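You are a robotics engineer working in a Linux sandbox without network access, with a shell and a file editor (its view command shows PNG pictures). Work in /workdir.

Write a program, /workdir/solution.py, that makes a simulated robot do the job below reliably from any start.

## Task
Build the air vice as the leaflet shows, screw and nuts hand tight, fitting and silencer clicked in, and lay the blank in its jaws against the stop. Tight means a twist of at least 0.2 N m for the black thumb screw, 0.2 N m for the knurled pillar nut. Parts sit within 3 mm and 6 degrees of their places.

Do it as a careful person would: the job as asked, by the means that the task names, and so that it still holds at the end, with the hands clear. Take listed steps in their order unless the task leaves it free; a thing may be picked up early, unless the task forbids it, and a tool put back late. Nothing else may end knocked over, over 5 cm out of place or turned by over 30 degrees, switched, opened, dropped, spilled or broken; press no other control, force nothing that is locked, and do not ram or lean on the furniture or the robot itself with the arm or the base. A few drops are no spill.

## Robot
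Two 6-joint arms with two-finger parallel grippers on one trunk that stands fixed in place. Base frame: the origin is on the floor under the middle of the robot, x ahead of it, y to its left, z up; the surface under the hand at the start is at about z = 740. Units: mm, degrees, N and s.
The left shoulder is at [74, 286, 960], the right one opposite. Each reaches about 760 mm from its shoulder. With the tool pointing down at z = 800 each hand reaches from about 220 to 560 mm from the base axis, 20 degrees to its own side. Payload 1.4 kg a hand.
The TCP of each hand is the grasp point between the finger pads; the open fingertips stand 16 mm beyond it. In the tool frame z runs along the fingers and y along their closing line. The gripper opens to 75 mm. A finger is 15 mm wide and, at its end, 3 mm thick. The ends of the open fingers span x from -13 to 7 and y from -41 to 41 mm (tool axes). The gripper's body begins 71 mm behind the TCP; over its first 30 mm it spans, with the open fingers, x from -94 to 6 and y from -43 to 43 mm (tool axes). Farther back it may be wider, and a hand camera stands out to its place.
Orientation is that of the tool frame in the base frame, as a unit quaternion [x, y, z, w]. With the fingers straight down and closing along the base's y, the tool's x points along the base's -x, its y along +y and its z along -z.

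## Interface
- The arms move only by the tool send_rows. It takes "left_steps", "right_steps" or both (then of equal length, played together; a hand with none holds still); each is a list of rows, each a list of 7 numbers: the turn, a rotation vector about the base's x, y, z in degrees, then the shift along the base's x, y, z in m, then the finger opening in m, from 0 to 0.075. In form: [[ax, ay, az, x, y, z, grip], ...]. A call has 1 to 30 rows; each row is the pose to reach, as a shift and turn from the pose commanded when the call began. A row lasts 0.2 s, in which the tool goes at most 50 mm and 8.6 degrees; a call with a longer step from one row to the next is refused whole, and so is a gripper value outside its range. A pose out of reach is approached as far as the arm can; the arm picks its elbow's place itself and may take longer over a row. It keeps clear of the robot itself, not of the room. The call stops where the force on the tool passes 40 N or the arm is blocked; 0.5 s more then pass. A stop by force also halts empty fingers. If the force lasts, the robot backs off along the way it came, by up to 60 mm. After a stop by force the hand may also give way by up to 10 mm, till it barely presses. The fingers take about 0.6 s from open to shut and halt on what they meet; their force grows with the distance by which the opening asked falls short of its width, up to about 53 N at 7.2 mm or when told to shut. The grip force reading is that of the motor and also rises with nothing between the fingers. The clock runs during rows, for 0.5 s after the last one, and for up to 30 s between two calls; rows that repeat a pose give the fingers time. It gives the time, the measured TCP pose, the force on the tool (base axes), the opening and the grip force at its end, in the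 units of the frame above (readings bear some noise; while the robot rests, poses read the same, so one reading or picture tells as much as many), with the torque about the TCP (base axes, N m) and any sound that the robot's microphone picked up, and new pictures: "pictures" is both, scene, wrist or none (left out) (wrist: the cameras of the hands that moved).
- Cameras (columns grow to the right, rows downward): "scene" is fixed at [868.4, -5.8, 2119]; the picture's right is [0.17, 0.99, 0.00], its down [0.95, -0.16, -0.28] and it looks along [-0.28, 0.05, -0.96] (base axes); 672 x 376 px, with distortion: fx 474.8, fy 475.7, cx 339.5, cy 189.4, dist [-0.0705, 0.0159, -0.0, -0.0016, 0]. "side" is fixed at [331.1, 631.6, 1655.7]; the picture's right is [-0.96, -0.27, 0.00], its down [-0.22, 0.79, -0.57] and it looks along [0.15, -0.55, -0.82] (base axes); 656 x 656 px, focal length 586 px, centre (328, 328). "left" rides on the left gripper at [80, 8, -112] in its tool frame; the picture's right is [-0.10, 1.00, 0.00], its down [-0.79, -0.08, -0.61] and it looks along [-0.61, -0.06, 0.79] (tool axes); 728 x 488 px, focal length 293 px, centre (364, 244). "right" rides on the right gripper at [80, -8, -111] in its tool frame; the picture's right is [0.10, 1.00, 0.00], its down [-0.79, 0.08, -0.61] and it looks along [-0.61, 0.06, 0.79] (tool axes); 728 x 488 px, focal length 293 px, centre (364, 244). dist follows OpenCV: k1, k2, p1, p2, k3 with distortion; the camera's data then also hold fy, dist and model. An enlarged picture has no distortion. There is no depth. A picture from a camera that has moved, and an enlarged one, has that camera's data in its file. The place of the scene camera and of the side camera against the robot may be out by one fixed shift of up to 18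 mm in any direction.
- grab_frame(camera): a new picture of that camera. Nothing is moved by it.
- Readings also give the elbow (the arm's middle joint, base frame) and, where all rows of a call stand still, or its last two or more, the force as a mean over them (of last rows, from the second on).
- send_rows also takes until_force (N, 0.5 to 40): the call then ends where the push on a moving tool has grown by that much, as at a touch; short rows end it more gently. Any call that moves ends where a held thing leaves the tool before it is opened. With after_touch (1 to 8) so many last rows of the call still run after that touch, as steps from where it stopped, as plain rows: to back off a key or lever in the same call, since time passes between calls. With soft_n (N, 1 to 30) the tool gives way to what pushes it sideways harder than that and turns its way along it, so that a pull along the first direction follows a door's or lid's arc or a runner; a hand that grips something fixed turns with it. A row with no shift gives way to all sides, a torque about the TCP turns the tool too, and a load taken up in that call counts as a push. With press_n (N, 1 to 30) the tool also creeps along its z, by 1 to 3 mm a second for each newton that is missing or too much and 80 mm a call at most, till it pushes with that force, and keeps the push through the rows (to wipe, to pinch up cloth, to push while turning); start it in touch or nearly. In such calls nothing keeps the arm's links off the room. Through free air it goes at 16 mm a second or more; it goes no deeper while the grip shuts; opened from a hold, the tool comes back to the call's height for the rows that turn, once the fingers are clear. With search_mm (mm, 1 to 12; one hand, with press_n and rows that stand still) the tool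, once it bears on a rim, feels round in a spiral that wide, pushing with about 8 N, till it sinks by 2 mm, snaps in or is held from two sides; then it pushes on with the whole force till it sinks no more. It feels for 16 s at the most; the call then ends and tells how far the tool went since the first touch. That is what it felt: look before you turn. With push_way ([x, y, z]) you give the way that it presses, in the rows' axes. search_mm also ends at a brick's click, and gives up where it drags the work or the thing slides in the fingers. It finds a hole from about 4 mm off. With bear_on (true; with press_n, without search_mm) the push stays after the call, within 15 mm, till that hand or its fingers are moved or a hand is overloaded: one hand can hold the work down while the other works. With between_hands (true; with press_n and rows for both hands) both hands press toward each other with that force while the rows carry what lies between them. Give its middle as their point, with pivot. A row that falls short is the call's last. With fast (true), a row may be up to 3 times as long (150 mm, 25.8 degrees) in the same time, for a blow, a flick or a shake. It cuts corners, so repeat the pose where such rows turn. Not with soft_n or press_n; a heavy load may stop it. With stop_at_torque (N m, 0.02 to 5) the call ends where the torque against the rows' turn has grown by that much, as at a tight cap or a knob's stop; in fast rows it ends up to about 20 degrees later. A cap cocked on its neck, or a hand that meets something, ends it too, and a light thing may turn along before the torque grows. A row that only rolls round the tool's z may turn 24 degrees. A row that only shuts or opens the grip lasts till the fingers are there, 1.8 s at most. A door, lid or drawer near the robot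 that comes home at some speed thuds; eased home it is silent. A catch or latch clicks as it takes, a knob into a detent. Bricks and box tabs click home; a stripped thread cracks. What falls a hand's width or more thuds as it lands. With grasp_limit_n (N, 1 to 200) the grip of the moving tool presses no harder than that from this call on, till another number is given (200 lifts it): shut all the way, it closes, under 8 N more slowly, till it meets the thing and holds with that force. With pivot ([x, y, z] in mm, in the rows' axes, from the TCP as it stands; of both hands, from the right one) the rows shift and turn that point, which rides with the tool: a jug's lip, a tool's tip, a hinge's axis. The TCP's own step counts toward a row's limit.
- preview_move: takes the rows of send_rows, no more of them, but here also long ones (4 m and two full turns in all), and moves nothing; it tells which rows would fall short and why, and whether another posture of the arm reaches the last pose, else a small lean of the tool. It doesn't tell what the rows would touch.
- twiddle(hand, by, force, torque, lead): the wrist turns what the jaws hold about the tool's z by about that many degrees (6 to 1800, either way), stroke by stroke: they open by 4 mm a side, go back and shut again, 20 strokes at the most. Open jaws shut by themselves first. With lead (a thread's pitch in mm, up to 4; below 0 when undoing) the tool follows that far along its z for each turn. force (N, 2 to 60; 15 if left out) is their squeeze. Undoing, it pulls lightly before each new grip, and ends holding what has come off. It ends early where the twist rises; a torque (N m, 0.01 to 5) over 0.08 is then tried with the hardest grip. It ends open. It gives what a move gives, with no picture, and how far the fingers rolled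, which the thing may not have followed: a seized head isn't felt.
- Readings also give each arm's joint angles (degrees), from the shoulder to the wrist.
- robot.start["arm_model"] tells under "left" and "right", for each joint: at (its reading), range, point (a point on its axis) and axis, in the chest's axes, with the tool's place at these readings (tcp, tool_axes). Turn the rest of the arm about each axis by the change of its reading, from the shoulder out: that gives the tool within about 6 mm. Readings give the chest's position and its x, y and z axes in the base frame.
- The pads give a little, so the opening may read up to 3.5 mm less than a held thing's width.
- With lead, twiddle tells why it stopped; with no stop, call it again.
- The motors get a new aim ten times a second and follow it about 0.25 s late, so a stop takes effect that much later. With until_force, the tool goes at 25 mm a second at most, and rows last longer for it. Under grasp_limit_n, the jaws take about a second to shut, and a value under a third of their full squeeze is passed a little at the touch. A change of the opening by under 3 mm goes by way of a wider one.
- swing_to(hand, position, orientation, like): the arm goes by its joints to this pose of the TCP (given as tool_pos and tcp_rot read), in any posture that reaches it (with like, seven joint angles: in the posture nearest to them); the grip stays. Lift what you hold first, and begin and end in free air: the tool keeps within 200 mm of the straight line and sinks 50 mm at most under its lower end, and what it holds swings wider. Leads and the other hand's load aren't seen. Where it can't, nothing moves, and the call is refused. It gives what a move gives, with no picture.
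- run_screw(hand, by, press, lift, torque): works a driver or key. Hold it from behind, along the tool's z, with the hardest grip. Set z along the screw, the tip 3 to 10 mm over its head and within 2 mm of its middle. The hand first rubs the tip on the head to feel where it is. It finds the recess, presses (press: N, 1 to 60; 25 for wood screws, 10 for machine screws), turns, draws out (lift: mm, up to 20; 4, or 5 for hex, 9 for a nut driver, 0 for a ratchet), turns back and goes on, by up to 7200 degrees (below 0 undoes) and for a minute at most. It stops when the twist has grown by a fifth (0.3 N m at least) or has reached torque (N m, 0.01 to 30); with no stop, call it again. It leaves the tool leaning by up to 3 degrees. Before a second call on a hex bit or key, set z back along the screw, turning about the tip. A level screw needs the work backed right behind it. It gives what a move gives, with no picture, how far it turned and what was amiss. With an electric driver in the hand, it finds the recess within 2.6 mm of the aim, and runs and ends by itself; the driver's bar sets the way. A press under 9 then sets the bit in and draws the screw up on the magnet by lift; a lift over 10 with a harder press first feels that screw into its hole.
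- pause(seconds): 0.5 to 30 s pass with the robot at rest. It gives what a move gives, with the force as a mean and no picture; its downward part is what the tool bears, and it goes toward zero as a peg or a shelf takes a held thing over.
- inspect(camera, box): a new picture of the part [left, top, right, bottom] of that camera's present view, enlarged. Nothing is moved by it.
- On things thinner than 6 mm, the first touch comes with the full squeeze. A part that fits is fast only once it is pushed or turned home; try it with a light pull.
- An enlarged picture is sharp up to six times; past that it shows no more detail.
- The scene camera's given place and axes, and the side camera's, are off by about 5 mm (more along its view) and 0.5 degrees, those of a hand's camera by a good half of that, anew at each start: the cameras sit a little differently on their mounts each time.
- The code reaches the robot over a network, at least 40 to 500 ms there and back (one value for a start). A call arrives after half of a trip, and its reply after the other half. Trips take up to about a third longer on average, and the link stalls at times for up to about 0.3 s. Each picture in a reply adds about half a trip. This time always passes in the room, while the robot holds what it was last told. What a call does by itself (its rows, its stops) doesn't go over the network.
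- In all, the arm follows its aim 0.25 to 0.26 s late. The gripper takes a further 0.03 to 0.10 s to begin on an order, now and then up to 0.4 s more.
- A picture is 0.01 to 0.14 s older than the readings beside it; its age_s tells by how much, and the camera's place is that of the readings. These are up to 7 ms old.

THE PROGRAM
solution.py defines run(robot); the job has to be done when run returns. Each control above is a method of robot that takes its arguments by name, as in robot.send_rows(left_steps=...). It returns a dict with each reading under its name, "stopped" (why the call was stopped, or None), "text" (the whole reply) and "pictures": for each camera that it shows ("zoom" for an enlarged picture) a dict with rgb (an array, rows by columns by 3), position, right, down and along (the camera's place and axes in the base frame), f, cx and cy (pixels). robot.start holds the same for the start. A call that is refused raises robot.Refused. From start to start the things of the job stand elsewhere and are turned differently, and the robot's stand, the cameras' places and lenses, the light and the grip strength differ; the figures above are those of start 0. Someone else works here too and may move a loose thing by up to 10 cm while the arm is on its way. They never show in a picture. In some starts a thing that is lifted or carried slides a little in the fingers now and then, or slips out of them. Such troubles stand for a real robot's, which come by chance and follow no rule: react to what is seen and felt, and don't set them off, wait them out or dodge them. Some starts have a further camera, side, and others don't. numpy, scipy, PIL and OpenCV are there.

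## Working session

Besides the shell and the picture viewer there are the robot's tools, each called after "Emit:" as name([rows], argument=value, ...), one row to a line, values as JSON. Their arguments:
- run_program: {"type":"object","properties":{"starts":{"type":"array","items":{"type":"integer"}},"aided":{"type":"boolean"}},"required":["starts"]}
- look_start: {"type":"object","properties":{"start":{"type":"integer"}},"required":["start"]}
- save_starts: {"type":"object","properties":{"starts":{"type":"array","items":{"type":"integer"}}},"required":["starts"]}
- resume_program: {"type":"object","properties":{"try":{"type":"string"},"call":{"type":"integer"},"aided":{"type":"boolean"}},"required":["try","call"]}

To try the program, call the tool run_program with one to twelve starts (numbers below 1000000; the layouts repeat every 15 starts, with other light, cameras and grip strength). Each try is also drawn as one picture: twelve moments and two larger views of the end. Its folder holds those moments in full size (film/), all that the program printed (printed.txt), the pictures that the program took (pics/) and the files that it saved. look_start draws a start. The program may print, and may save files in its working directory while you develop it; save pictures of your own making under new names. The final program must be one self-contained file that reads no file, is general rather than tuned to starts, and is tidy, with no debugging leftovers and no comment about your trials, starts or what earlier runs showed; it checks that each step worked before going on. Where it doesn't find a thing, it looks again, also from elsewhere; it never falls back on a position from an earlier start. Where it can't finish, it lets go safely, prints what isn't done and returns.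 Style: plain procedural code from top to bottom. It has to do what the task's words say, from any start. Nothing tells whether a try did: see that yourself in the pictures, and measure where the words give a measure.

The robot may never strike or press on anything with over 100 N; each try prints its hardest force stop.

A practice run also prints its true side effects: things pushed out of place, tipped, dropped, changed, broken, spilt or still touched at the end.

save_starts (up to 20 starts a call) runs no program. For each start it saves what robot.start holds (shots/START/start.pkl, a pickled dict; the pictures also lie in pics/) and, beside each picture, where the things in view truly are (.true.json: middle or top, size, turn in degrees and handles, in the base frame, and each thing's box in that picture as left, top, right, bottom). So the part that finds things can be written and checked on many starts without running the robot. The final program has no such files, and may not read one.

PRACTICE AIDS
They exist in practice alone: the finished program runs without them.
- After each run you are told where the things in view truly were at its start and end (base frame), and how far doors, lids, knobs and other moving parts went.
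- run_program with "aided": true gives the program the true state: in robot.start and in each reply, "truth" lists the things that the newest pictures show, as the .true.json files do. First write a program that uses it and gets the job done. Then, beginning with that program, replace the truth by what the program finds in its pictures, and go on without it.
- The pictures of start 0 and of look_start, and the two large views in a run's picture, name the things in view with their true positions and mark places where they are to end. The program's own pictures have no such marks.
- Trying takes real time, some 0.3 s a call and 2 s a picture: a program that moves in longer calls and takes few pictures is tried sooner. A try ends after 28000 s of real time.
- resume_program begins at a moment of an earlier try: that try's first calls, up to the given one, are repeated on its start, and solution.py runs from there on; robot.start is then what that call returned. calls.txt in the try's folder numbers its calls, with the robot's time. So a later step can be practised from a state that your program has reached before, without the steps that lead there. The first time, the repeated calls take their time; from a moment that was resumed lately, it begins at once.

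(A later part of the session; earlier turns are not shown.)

```bash
cd /workdir; cat dev/s6_move.py dev/s4_arm.py
```

```text
# ---------------------------------------------------------------- keeping clear

CELL, MAP_CORNER, MAP_SIZE = 2.0, np.array([-100.0, -1000.0]), (600, 1000)
WALL = 1300


def cells(points):
    index = np.rint((points[..., :2] - MAP_CORNER) / CELL).astype(np.int32)
    return index[..., 0].clip(0, MAP_SIZE[0] - 1), index[..., 1].clip(0, MAP_SIZE[1] - 1)


def footprint(points):
    return paint(np.zeros(MAP_SIZE, np.uint8), np.transpose(cells(points))[:, ::-1], 1)


def height_map(world, without=None):
    """The height of what stands at each place: things, the robot's own beam, and whatever is beside the table."""
    heights = np.full(MAP_SIZE, TABLE, np.float32)
    x, y = (MAP_CORNER[i] + CELL * np.arange(MAP_SIZE[i]) for i in (0, 1))
    low, high = world.table.min(0), world.table.max(0)
    heights[np.ix_(x > low[0] + 60, (y < low[1] - 35) | (y > high[1] + 35))] = WALL
    origin = np.mean([arm.error[:2] for arm in world.arms], axis=0)
    heights[np.ix_(x - origin[0] < 167, np.abs(y - origin[1]) < 425)] = 910
    for thing in world.things:
        model = SHAPES[thing["kind"]]
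        for piece, planes in zip(model["pieces"], model["planes"] @ inv(thing["T"])) if thing is not without else ():
            rows, columns = cells(apply(thing["T"], piece))
            window = np.s_[rows.min():rows.max() + 1, columns.min():columns.max() + 1]
            mask = paint(np.zeros(heights[window].shape, np.uint8), np.c_[columns - columns.min(), rows - rows.min()], 1)
            top = apply(thing["T"], piece)[:, 2].max()
            for a, b, c, d in planes[planes[:, 2] > 0.3]:
                top = np.minimum(top, -(a * x[window[0], None] + b * y[window[1]] + d) / c)
            heights[window] = np.maximum(heights[window], top * mask)
    return heights


def widened(heights, margin):
    size = 2 * int(margin / CELL) + 1
    return cv2.dilate(heights, cv2.getStructuringElement(cv2.MORPH_ELLIPSE if size < 15 else cv2.MORPH_RECT, (size, size)))


def hand_points(narrow, wide):
    """Points of the hand (tool frame) that must stay clear while its opening is between the two."""
    points = []
    for z, x0, thickness in ((16, -6, 2.7), (8, -12, 4), (0, -18, 5.2), (-11, -27, 7), (-22, -37, 12), (-33, -47, 17),
                             (-44, -66, 22), (-54, -97, 29)):
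        across = np.linspace(narrow / 2 + 1, wide / 2 + thickness, int((wide - narrow + 2 * thickness) / 20) + 2)
        points += itertools.product(np.linspace(x0, 6.5, int((6 - x0) / 11) + 2), np.r_[across, -across], [z])
    points += itertools.product((-99, 9), np.linspace(-46, 46, 7), [-68])
    points += itertools.product(range(-81, 0, 18), (-46, 46), [-68])
    points += itertools.product((-99, -45, 9), (-46, 0, 46), [-90])
    ball = unit(np.array(list(itertools.product((-1, 0, 1), repeat=3)), float))
    camera = np.vstack([(87, 0, -118) + ball * (25, 32, 25), (48, 0, -118) + ball[::2] * 18])
    wrist = [drum(radius, z, z - 25, -44)[::2] for radius, z in ((38, -110), (46, -160), (50, -210))]
    return np.vstack([points, camera, *wrist])


def lift_needed(heights, poses, points):
    """How far each pose must be raised for the points to be above the heights."""
    placed = np.float32(points) @ np.float32(poses[..., :3, :3]).swapaxes(-1, -2) + np.float32(poses[..., None, :3, 3])
    return (heights[cells(placed)] - placed[..., 2]).max(-1)


# ---------------------------------------------------------------- moving

class Trouble(Exception):
    """A step did not work out."""


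class Blocked(Trouble):
    """A move was cut short by what the hand met."""


def take(world, reply):
    """Notes the readings of a reply."""
    for arm in world.arms:
        angles = np.delete(reply[arm.name + "_joint angles"], 2) - (0, 0, 0, 0, 90, 0)
        angles = angles * (-arm.side, 1, 1, 1, -arm.side, -arm.side)
        T, J = tool_pose(arm, angles)
        arm.angles = angles + np.linalg.pinv(J[:3]) @ (reply[arm.name + "_tool_pos"] - T[:3, 3])
        arm.opening = reply[arm.name + "_opening"]
        arm.force, arm.moment = np.array(reply[arm.name + "_force"]), np.array(reply[arm.name + "_moment"])
    for sound in re.findall("snap|click|pop", " ".join(re.findall("heard:.*", reply["text"]))):
        world.clicked = sound != "pop"
    return reply


def strain(arm, angles, wrench):
    """How far each joint's command must lead for the tool to exert a force (N) and torque (N mm)."""
    return tool_pose(arm, angles)[1].T @ wrench / STIFFNESS


def drive(world, arm, commands, grips=None):
    """Sends joint commands, a row each, or several where the step is too long."""
    poses, openings = [arm.sent], [arm.grip]
    for angles, grip in zip(commands, np.broadcast_to(arm.grip if grips is None else grips, len(commands))):
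        last = poses[-1]
        step = pose_twist(tool_pose(arm, angles)[0] @ inv(last), last[:3, 3])
        count = int(max(np.linalg.norm(step[:3]) / 140, np.degrees(np.linalg.norm(step[3:])) / 25)) + 1
        poses += [twist_pose(step * (i + 1) / count, last[:3, 3]) @ last for i in range(count)]
        openings += [float(np.clip(grip, 0, OPEN))] * count
    ends = list(range(len(poses), 1, -30))[::-1]
    for first, end in zip([1] + ends, ends):
        rows = [np.r_[np.degrees(rotvec(T[:3, :3] @ arm.sent[:3, :3].T)), (T - arm.sent)[:3, 3] / 1000, grip / 1000].tolist()
                for T, grip in zip(poses[first:end], openings[first:end])]
        reply = take(world, world.robot.send_rows(**{arm.name + "_steps": rows}, fast=True))
        arm.sent, arm.grip, arm.parked = poses[end - 1], openings[end - 1], False
        if reply["stopped"]:
            arm.sent = tool_pose(arm, arm.angles)[0]
            raise (Trouble if "left the tool" in reply["stopped"] else Blocked)(reply["stopped"])


def at_rest(arm, angles):
    """The command that holds the arm at these readings with no joint straining against its friction."""
    droop = (-0.07, 1.03, -0.05, 0.48, 0, 0) - sag(angles) * (0, 0.73, 0, 0.42, 0, 0)
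    return angles - droop + arm.trim + strain(arm, angles, arm.load)


def along(arm, path, push=0.0):
    """The commands that take the arm through these readings, each joint led by its friction, pushing down (N)."""
    steps = np.diff(np.vstack([arm.angles, path]), axis=0)
    leads = np.clip(steps * len(path) / 0.1, -1, 1) * FRICTION + steps * DRAG
    return [at_rest(arm, angles) + lead + strain(arm, angles, np.r_[-push * UP, 0, 0, 0]) for angles, lead in zip(path, leads)]


def eased(steps):
    """Shares from 0 to 1, slow at both ends."""
    return 0.5 - 0.5 * np.cos(np.linspace(0, np.pi, int(steps) + 3))


def reaching(arm, poses):
    """The readings for tool poses. Where the arm can't take one, the tool tips outward about its pinch."""
    angles, room = readings_for(arm, np.reshape(poses, (-1, 4, 4)))
    for i in np.flatnonzero(room < 1):
        pinch = apply(poses[i], PAD)
        axis, tips = unit(np.cross(pinch - arm.shoulder, UP)), np.arange(31)
        tipped, rooms = readings_for(arm, np.array([about(rot(axis * tip), pinch) @ poses[i] for tip in np.radians(tips)]))
        angles[i] = tipped[np.argmax(np.minimum(rooms, 1) - 0.3 * tips)]
    return angles


def straight(arm, goal, step):
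    """Readings on the straight way from where the tool is to goal, about step mm apart."""
    start = hand(arm)
    twist = pose_twist(goal @ inv(start), start[:3, 3])
    shares = eased(max(np.linalg.norm(twist[:3]), 150 * np.linalg.norm(twist[3:])) / step)[1:]
    return reaching(arm, [twist_pose(twist * share, start[:3, 3]) @ start for share in shares])


def note_miss(arm, aim):
    """Corrects what is known of the robot's command by how the arm, at rest in free air, has missed its aim."""
    miss = arm.angles - aim
    twist, usual = tool_pose(arm, aim)[1] @ miss, np.repeat([1.5, 0.012], 3)
    twist = np.clip(twist, -7 * usual, 7 * usual) - 0.65 * np.clip(twist, -usual, usual)
    arm.sent = twist_pose(twist, arm.sent[:3, 3]) @ arm.sent
    arm.trim = 0.97 * arm.trim - 0.1 * miss * (np.abs(miss).max() < 1.5)


def glide(world, arm, goal, step=10.0, grip=None):
    """Goes straight to goal, to within a few mm."""
    path = straight(arm, goal, step)
    drive(world, arm, along(arm, [*path, path[-1]]), grip)


def run_in(arm, aim, tip, start):
    """The change of the joints that shifts the tip to `start` and in which every joint takes a fair part."""
    J = lever(tip) @ tool_pose(arm, aim)[1]
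    changes = np.array([(-0.7, 0, elbow, 0, 0, -1.5) for elbow in np.arange(0.5, 6, 0.25)])
    changes[:, [1, 3, 4]] = np.linalg.solve(J[:3, [1, 3, 4]], (start - changes @ J[:3].T).T).T
    least = np.minimum(changes[:, 1:4] / (-1.2, 1.5, -1.5), 1).min(1)
    return changes[np.argmax(15 * least - np.degrees(np.linalg.norm(changes @ J[3:].T, axis=1)))]


def alight(world, arm, goal, way=(), grip=None, free=True, start=10 * UP):
    """Comes down on goal from `start` beside it, after the readings of way.

    All joints ease in together from the same side each time, so that their error repeats. Where
    goal is in free air, that error is trimmed out for the next moves.
    """
    aim = reaching(arm, [goal])[0]
    change = run_in(arm, aim, goal[:3, :3] @ (arm.held["in_hand"][:3, 3] if arm.held else PAD), start)
    top, last = np.clip(aim + change, *LIMITS), way[-1] if len(way) else arm.angles
    commands = along(arm, [*way, *(last + np.outer((0.4, 0.8, 1, 1), top - last))])
    shares = np.r_[np.linspace(1, 0, 6)[1:] ** 2, 0]
    commands += [at_rest(arm, aim + (share + step * DRAG) * (top - aim)) - np.sign(change) * FRICTION
                 for share, step in zip(shares, np.diff(np.r_[1, shares]))] + [at_rest(arm, aim)]
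    drive(world, arm, commands, np.where(np.arange(len(commands)) < len(way) // 2, arm.grip, arm.grip if grip is None else grip))
    if free:
        note_miss(arm, aim)
    trace("alight", (pose_twist(hand(arm) @ inv(goal), apply(goal, PAD)) * DEG).round(1), "J3 %d" % aim[2], free)


def folded(arm, swing):
    """The joint angles of the arm drawn in, and swung outward by so many degrees."""
    return np.array([swing * arm.side, 2, 104, 74, 0, 0.0])


def sweep(first, last):
    """Joint angles from first to last, easing in and out, and how far along each is."""
    share = eased((np.abs(last - first) / (7, 6, 9, 12, 12, 14)).max())
    return first + np.outer(share, last - first), share


def way_to(world, arm, goal, grip=None):
    """Readings that take the tool up, across over everything, and down to just above goal."""
    if arm.parked:
        drive(world, arm, sweep(arm.angles, folded(arm, 15))[0][::2])
    arm.local = np.eye(4)
    start = hand(arm)
    points = hand_points(min(arm.opening, grip or OPEN), max(arm.opening, grip or 0))
    if arm.held:
        points = np.vstack([points, apply(arm.held["in_hand"], SHAPES[arm.held["kind"]]["corners"])])
    heights = height_map(world)
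    heights = widened(np.maximum(heights * (heights < WALL), np.float32(TABLE + 35)), 24) + 25
    ends = np.array([start, goal])
    for _ in range(5):
        first, last = reaching(arm, ends)
        across, share = sweep(first, last)
        lifts = lift_needed(heights, np.array([hand(arm, angles) for angles in across]), points).clip(0, 120)
        if lifts.max() < 2:
            break
        ends[:, 2, 3] += [(lifts * np.minimum(2 - 2 * share, 1)).max(), (lifts * np.minimum(2 * share, 1)).max()]
    rise, fall = ends[:, 2, 3] - (start[2, 3], goal[2, 3])
    up = [shifted(start, UP * z) for z in (4, 10, 20, 35, *range(55, 500, 25)) if z < rise - 5]
    down = [shifted(goal, UP * z) for z in range(12, 500, 25) if z < fall][::-1]
    return [*reaching(arm, up), *across, *reaching(arm, down)]


def travel(world, arm, goal, grip=None):
    alight(world, arm, goal, way_to(world, arm, shifted(goal, UP * 10), grip), grip)


def descend(world, arm, goal, grip=None):
    """Goes straight to just above goal and alights on it."""
    alight(world, arm, goal, straight(arm, shifted(goal, UP * 14), 12), grip, free=False)


def swing_aside(world, arm):
    """Sends the arm to its place beside the shoulder."""
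    T = pose(rz(80 * arm.side) @ DOWN, (90, 520 * arm.side, 980))
    take(world, world.robot.swing_to(hand=arm.name, position=T[:3, 3].tolist(),
                                     orientation=Rotation.from_matrix(T[:3, :3]).as_quat().tolist()))
    arm.sent, arm.parked = T, True


def park(world, arm):
    """Takes the arm out of the way."""
    if not arm.parked:
        drive(world, arm, along(arm, way_to(world, arm, hand(arm, folded(arm, 15)))))
        swing_aside(world, arm)


# ---------------------------------------------------------------- the arms' geometry

LIMITS = np.array([[-125, -60, 20, -85, -80, -115], [125, 112, 165, 85, 80, 115]], float)
FRICTION = np.array([0.45, 1.5, 1.1, 1.05, 0.75, 0.6])  # degrees by which each joint trails its command
DRAG = np.array([0, 0, 0, 0.5, 0.5, 0.5])  # rows by which the wrist's joints lag behind the others
STIFFNESS = np.array([80, 80, 80, 10, 10, 10]) * 1000 * np.radians(1) ** 2  # N mm per square degree
WRIST = np.array([-44.0, 0.0, -166.3])
OFFSET, UPPER_ARM, FOREARM, CROOK, WRIST_LINK = 20.0, 264.0, 252.24, 13.76, 74.0
SPAN, OPEN = 514.0, 75.0
PAD = np.array([0.0, 0.0, 10.0])  # the point of the tool frame that pinches
FLEX = 0.45  # mm that the arm bends, unseen by its motors, for each newton of push


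def tool_pose(arm, angles):
    """The tool's pose at these joint angles, and its twist for a degree of each joint."""
    links = ((0, 0, 0), (OFFSET, 0, 0), (0, 0, UPPER_ARM), ry(-CROOK) @ (0, 0, FOREARM), (0, 0, WRIST_LINK), (0, 0, 0))
    T, axes, points = pose(p=arm.shoulder), [], []
    for link, axis, angle in zip(links, (2, 1, 1, 1, 0, 2), np.radians(angles)):
        T = T @ pose(rot(np.eye(3)[axis] * angle), link)
        axes.append(T[:3, axis])
        points.append(T[:3, 3])
    T = T @ pose(p=-WRIST)
    return T, np.radians(np.vstack([np.cross(axes, T[:3, 3] - points).T, np.transpose(axes)]))


def joint_angles(arm, T):
    """The joint angles for one tool pose or a stack of them, and by how much (mm) the arm is too short."""
    R = T[..., :3, :3]
    x, y, z = np.moveaxis(R @ WRIST + T[..., :3, 3] - arm.shoulder, -1, 0)
    swing = np.arctan2(y, x)
    c, s = np.cos(swing)[..., None], np.sin(swing)[..., None]
    outward, sideways = c * R[..., 0, :] + s * R[..., 1, :], c * R[..., 1, :] - s * R[..., 0, :]
    pitch = np.arctan2(outward[..., 2], R[..., 2, 2]) % (2 * np.pi)
    out, up = np.hypot(x, y) - OFFSET - WRIST_LINK * np.sin(pitch), z - WRIST_LINK * np.cos(pitch)
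    span = np.clip(np.hypot(out, up), 20, SPAN)
    elbow = np.arccos((span ** 2 - UPPER_ARM ** 2 - FOREARM ** 2) / (2 * UPPER_ARM * FOREARM))
    shoulder = np.arctan2(out, up) - np.arctan2(FOREARM * np.sin(elbow), UPPER_ARM + FOREARM * np.cos(elbow))
    elbow = elbow + np.radians(CROOK)
    angles = [swing, shoulder, elbow, pitch - shoulder - elbow, -np.arcsin(np.clip(sideways[..., 2], -1, 1)),
              np.arctan2(sideways[..., 0], sideways[..., 1])]
    return np.degrees(np.stack(angles, -1)), np.hypot(out, up) - SPAN


def make_arm(name, side):
    """An arm. Its error, which the hand camera measures, is a shift, six joint offsets and a sag."""
    return SimpleNamespace(
        name=name, side=side, shoulder=np.array([60.0, 300 * side, 960]), camera=None, local=np.eye(4),
        error=np.r_[np.zeros(9), 0.3], doubt=np.diag(np.square([18, 18, 3, 0.8, 0.8, 0.8, 2.2, 1.8, 2.8, 0.3])),
        angles=None, sent=None, grip=OPEN, opening=OPEN, held=None, load=np.zeros(6), trim=np.zeros(6), parked=False,
        failures=[])


def sag(angles):
    """How much the arm's weight bends each joint, relatively."""
    upper, fore, wrist = np.moveaxis(np.sin(np.radians(np.cumsum(angles[..., 1:4], -1) - (0, CROOK, 0))), -1, 0)
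    return np.stack([0 * upper, upper + 0.6 * fore + 0.2 * wrist, 1.5 * fore + 0.45 * wrist, wrist, 0 * upper, 0 * upper], -1)


def bearing(arm, point):
    """The direction from the arm's shoulder to a point, in degrees."""
    return np.degrees(np.arctan2(*(point - arm.shoulder)[1::-1]))


def stretch(angles):
    """How far the arm is stretched beyond the postures in which its readings can be relied on: 0, or up to 3."""
    return np.maximum(66 - angles[..., 2], 0) / 12


def hand(arm, angles=None):
    """Where the tool truly is at these joint readings, or at the present ones."""
    angles = arm.angles if angles is None else angles
    return arm.local @ shifted(tool_pose(arm, angles + arm.error[3:9] + arm.error[9] * sag(angles))[0], arm.error[:3])


def readings_for(arm, T):
    """The joint readings that put the tool at a pose or a stack of them, and the room left to the arm's limits."""
    T = pose(p=-arm.error[:3]) @ inv(arm.local) @ T
    angles, short = joint_angles(arm, T)
    angles = angles - arm.error[3:9]
    angles = angles - arm.error[9] * sag(angles)
    room = np.minimum(np.minimum(angles - LIMITS[0], LIMITS[1] - angles).min(-1), -short)
    return np.clip(angles, *LIMITS), room
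```

```bash
cd /workdir; cat dev/s8_plan.py; sed -n 258,268p dev/s9_work.py
```

```text
# ---------------------------------------------------------------- choosing grasps

NEVER = 1000.0
# Where things can be pinched: point, turn of the closing line from the thing's y, width, cost, room along the face.
PINCHES = dict(
    dowel=[((0, 0, 24), 0, 10, 0, 0)],
    pin=[((0, 0, 50), 0, 10, 0, 0)],
    screw=[((0, 0, 60), 0, 26, 0, 0)],
    nut=[((0, 0, 31), 0, 25, 0, 0), ((0, 0, 12), 0, 15, 3, 0)],
    fitting=[((0, 0, 24), 0, 14, 0, 0)],
    silencer=[((0, 0, 20), 0, 14, 0, 0)],
    fixed=[((-1, 0, 17), 90, 38, 0, 22)],
    slider=[((0, 0, 16), 90, 40, 0, 14), ((0, 0, 20), 0, 50, 0, 12)],
    keeper=[((0, 0, 9), 90, 48, 0, 12), ((0, 8, 9), 90, 48, 0.3, 0), ((0, 0, 9), 0, 36, 0, 17)],
    cylinder=[((0, 0, 35), 90, 60, 0, 16), ((-1, 0, 30), 0, 50, 0, 18)],
    soft=[((5, 0, 28), 0, 56, 0, 0), ((5.8, 19, 33), 90, 11.6, 0.5, 0), ((5.8, -19, 33), 90, 11.6, 0.5, 0)],
    guard=[((0, 0, 28), 0, 51, 0, 10), ((0, 0, 37), 90, 32.8, 1, 20)],
    blank=[((0, 0, 14), 0, 56.4, 0, 22), ((0, 0, 14), 90, 64, 1, 19)],
)
# Each finger's gap to the thing, the hand's margin to everything else, and the cost of having no more.
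CLEARANCES = ((3, 0, 5.0), (4.5, 2, 2.0), (6.5, 5, 0.6), (9, 9, 0.0))


def rougher(kind, G, point, width, slide):
    """Grasps that end up much like G once the fingers have squared the thing, with their extra costs."""
    model = SHAPES[kind]
    if kind in ROUND:
        turns = [(G[:3, :3] @ rz(skew), 4 + abs(skew) / 20 + 12 * abs(G[2, 2])) for skew in range(-90, 91, 15) if abs(G[2, 2]) < 0.5]
        return [(pose(R, model["middle"] - 1.25 * R @ PAD), extra) for R, extra in turns if np.ptp(model["corners"] @ R[:, 1]) < width + 18]
    found = [(shifted(about(rz(skew), point) @ G, slide * share), abs(skew) / 6 + np.linalg.norm(slide * share) / 8)
             for skew in range(-40, 41, 10) for share in ((-1, 0, 1) if slide.any() else (0,))]
    wide = hand_points(OPEN, OPEN)
    return [(T, extra) for T, extra in found if extra and not inside(apply(T, wide), dict(kind=kind, T=np.eye(4)), 3.5).any()]


def grasps(kind):
    """The ways to hold a thing: tool pose in its frame, width, cost, and rougher ways that end up much the same."""
    found, thing = [], dict(kind=kind, T=np.eye(4))
    for (point, turn, width, cost, room), flip in itertools.product(PINCHES[kind], (0,) if kind in ROUND else (0, 180)):
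        snug, point = hand_points(width + 3, width + 9), np.array(point, float)
        for tilt in range(-180, 180, 5 if kind in ROUND else 10):
            R = rz(turn + flip) @ ry(-tilt) @ DOWN
            G = pose(R, point - R @ PAD)
            if not inside(apply(G, snug), thing, 1.2).any():
                found.append(SimpleNamespace(G=G, width=width, cost=cost, rough=rougher(kind, G, point, width, rz(turn)[:, 0] * room)))
    return found


def symmetries(kind):
    """The motions that leave a thing as it was."""
    turns = range(0, 360, 10) if kind in ROUND else (0, 180) if kind in ("slider", "guard", "blank") else (0,)
    flips = (0, 180) if kind in ("dowel", "blank", "keeper") else (0,)
    return np.array([about(ry(flip), SHAPES[kind]["middle"]) @ pose(rz(turn)) for flip in flips for turn in turns])


def clearance_maps(world, thing):
    heights = height_map(world, thing)
    return [widened(heights, margin) + 1 for _, margin, _ in CLEARANCES]


def pose_costs(arm, maps, poses, width, give):
    """How awkward each tool pose is, and its clearance. The hand may stay up to `give` higher than the pose."""
    flat = poses.reshape(-1, 4, 4)
    costs, levels = np.full(len(flat), NEVER), np.zeros(len(flat), int)
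    live = np.flatnonzero((flat[:, 2, 2] < -0.3) & (np.linalg.norm(flat[:, :3, 3] - arm.shoulder, axis=1) < 780))
    angles, room = readings_for(arm, flat[live])
    tilt = 1 + flat[live, 2, 2]
    posture = stretch(angles) ** 2 + (np.maximum(12 - room, 0) / 7) ** 2 + tilt + (np.maximum(tilt - 0.36, 0) / 0.18) ** 2
    live, posture = live[room > 0], posture[room > 0]
    for level, (heights, (gap, _, cost)) in enumerate(zip(maps, CLEARANCES)):
        points = hand_points(width, min(width + 2 * gap, OPEN) if width else 0)
        lift = np.concatenate([lift_needed(heights, flat[some], points) for some in np.array_split(live, len(live) // 2000 + 1)])
        live, posture, lift = live[lift <= give], posture[lift <= give], lift[lift <= give]
        total = posture + cost + 3 * (np.maximum(lift, 0) / give) ** 2
        levels[live[total < costs[live]]] = level
        costs[live] = np.minimum(costs[live], total)
    return costs.reshape(poses.shape[:-2]), levels.reshape(poses.shape[:-2])


def grasp_costs(world, maps, kind, poses, ways, give):
    """The cost of each arm holding the thing at each pose in each way, at its best symmetry."""
    alike = np.array(poses)[:, None] @ symmetries(kind)
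    return np.array([np.transpose([pose_costs(arm, maps, alike @ way.G, way.width, give)[0].min(1) + way.cost for way in ways])
                     for arm in world.arms])


def free_spots(world, thing, radius):
    """Places spread over the free table within easy reach."""
    free = footprint(world.table) & (height_map(world, thing) < TABLE + 1)
    room = cv2.distanceTransform(free, cv2.DIST_L2, 5) * CELL - radius
    spots = np.argwhere(room[::5, ::5] > 8) * 5 * CELL + MAP_CORNER
    near, far = np.sort([np.linalg.norm(spots - arm.shoulder[:2], axis=1) for arm in world.arms], axis=0)
    merit = np.minimum(room[cells(spots)], 45) - np.maximum(np.abs(near - 450) - 50, 0) / 3 - np.maximum(far - 520, 0) / 15
    found = []
    while len(found) < 14 and merit.max(initial=-99) > -40:
        found.append(np.r_[spots[merit.argmax()], TABLE])
        merit[np.linalg.norm(spots - found[-1][:2], axis=1) < 50] = -99
    return found


def site(T, entry=0.0, give=3.0, cost=0.0, final=False, against=(0, 0, 0)):
    """A place for a thing. It meets its seat `entry` above it, and may be let go `give` above it.

    On its way down it is to lean on a face or stop that lies in the direction `against` of the base.
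    """
    return SimpleNamespace(T=T, entry=entry, give=give, cost=cost, final=final, against=against)


def stopovers(world, thing, lying):
    """Where the thing can be put down to be taken anew."""
    kind, found = thing["kind"], []
    for i, rest in enumerate(rests(kind)[:None if lying else 1]):
        if kind in ("screw", "pin") and i == 0 or kind in ("pin", "silencer") and lean(rest) > 170:
            continue
        radius = np.linalg.norm(apply(rest, SHAPES[kind]["corners"])[:, :2], axis=1).max()
        rolls = kind in ROUND and abs(rest[2, 2]) < 0.99
        if rolls and lean(thing["T"]) > 150:
            rest = resting(kind, ry(105))
        turns = range(0, 360, 20) if rolls or kind not in ROUND else [0]
        found += [site(pose(rz(turn), spot) @ rest, cost=4 * rolls + 2 * (kind in ("dowel", "fitting", "silencer")))
                  for spot in free_spots(world, thing, radius + 20 * (kind in ROUND)) for turn in turns]
    depth = SINKS.get(kind)
    heights = widened(height_map(world, thing), 14)
    for rack, (x, y, z, radius) in itertools.product(of_kind(world.things, "rack"), RACK_HOLES if depth else []):
        T = pose(p=apply(rack["T"], (x, y, z - depth)))
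        if radius > 5 and heights[cells(T[:3, 3])] < TABLE + RACK_TOP + 3:
            found.append(site(T, depth, 4))
    return found


def settled(kind, T):
    """The pose that a round thing falls into when it is let go at T on the table."""
    rest = min(rests(kind), key=lambda rest: abs(lean(rest) - lean(T)))
    turn = heading(T[:, 2:]) - heading(rest[:, 2:])
    return pose(rz(turn), (*middle(dict(kind=kind, T=T))[:2], TABLE)) @ rest


def plan(world, thing, goal):
    """Chooses how to take the thing on its way to goal: a grasp, and the sites that it may go to, with their costs."""
    kind, maps = thing["kind"], clearance_maps(world, thing)
    ways = world.grasps[kind] = world.grasps.get(kind) or grasps(kind)
    direct = 2 * grasp_costs(world, maps, kind, [goal.T], ways, goal.give)[:, 0]
    picks = []
    for (a, arm), (w, way) in itertools.product(enumerate(world.arms), enumerate(ways)):
        holds, extras = zip((way.G, 0), *way.rough)
        poses = (thing["T"] @ symmetries(kind))[:, None] @ np.array(holds)
        for rough, width in ((slice(1), way.width), (slice(1, None), min(way.width + 14, OPEN - 6))):
            costs, levels = pose_costs(arm, maps, poses[:, rough], width, 4.0)
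            costs = costs + extras[rough] + way.cost
            for T in arm.failures:
                costs += 3 * (np.linalg.norm((poses[:, rough] - T) * (60, 60, 60, 1), axis=(2, 3)) < 45)
            if costs.min(initial=NEVER) < NEVER:
                i = np.unravel_index(costs.argmin(), costs.shape)
                picks.append(SimpleNamespace(arm=arm, T=poses[:, rough][i], G=way.G, width=way.width, rough=bool(rough.start), cost=costs[i],
                                             opening=min(width + 2 * CLEARANCES[levels[i]][0], OPEN), index=(a, w)))
    onward, sites = np.full_like(direct, NEVER), []

    def total(pick):
        return pick.cost + min(onward[pick.index], NEVER if pick.rough else direct[pick.index])

    for lying, enough in ((False, direct.min() + 5), (True, direct.min() + 30)):
        if picks and min(map(total, picks)) > enough:
            sites = stopovers(world, thing, lying)
            if sites:
                costs = grasp_costs(world, maps, kind, [s.T for s in sites], ways, 4.0)
                fees = np.array([s.cost + 4 for s in sites])
                for _ in range(5):
                    values = fees + (costs + np.minimum(direct, onward)[:, None]).min((0, 2))
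                    onward = (costs + values[:, None]).min(1)
                for s, value in zip(sites, values):
                    s.cost = value
    if min(map(total, picks), default=NEVER) >= NEVER:
        return SimpleNamespace(thing=thing, total=NEVER)
    best = min(picks, key=total)
    trace("plan", kind, best.arm.name, "rough" * best.rough, "pick", best.cost, "direct", direct[best.index], direct.min(), "via", onward[best.index], "tilt", 180 - lean(best.T), "J3", readings_for(best.arm, best.T)[0][2])
    return SimpleNamespace(**vars(best), thing=thing, total=total(best), sites=sites + [goal] * (not best.rough))


def seat(x, y, z, turn=0, **how):
    return site(pose(rz(turn), (x, y, z)), final=True, **how)


# The leaflet's steps, with each part's place on the base.
STEPS = [
    ("dowel", seat(-116, 26, DECK - 13.6, entry=13.6, give=8)),
    ("dowel", seat(-116, -26, DECK - 13.6, entry=13.6, give=8)),
    ("fixed", seat(-111, 0, DECK, entry=16.4)),
    ("screw", seat(-116, 0, DECK - 2.5, entry=34.5)),
    ("slider", seat(2.8, 0, DECK, entry=6.1)),
    ("keeper", seat(13.1, 45, RAIL, entry=23.3)),
    ("keeper", seat(13.1, -45, RAIL, 180, entry=23.3)),
    ("cylinder", seat(92.2, 0, DECK, entry=23.4)),
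    *[("nut", seat(x, y, RAIL + 17.5, entry=5.8)) for y in (52, -52) for x in (13.1, 92.2)],
    ("soft", seat(-92, 0, DECK, entry=21.5, give=14, against=(-1, 0, 0))),
    ("soft", seat(-17.2, 0, DECK, 180, entry=21.5, give=14, against=(1, 0, 0))),
    ("guard", seat(42.5, 0, DECK, entry=16, give=15)),
    ("silencer", seat(74.2, 0, DECK + 34, entry=8, give=1)),
    ("fitting", seat(110.2, 0, DECK + 34, entry=8, give=1)),
    ("pin", seat(-54.7, 37.6, DECK - 13.6, entry=13.6)),
    ("blank", seat(-54.6, 0.6, DECK + 35, 90, entry=5, against=(0, 1, 0))),
]
                          for turn in range(-30, 31, 15) for tilt in (20, 35, *range(45, 71, 5)) for roll in range(-90, 91, 15)])
        tips = np.array([pose(R, UP * (np.abs(R[2, :2]) @ (6, 2.7)) - R @ (0, 0, 16)) for R in turns])
        for z, gap in itertools.product({foot + 2, top - 8, top - 4}, (9, 15, 22)):
            start = centre - unit(move) * (gap + ((centre - corners) @ unit(move)).max())
            poses, shift = pose(p=(*start[:2], z)) @ tips, move + unit(move) * gap
            costs = np.max([pose_costs(arm, maps if share else beside, pose(p=shift * share) @ poses, 0, 2.0)[0]
                            for share in np.linspace(0, 1, 5)], axis=0)
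            choices.append((costs.min() + later + (z - foot) / 8 + 10 / (top - z), arm, poses[costs.argmin()], shift))
    return min(choices, key=lambda choice: choice[0], default=(NEVER, None, None, None))
```

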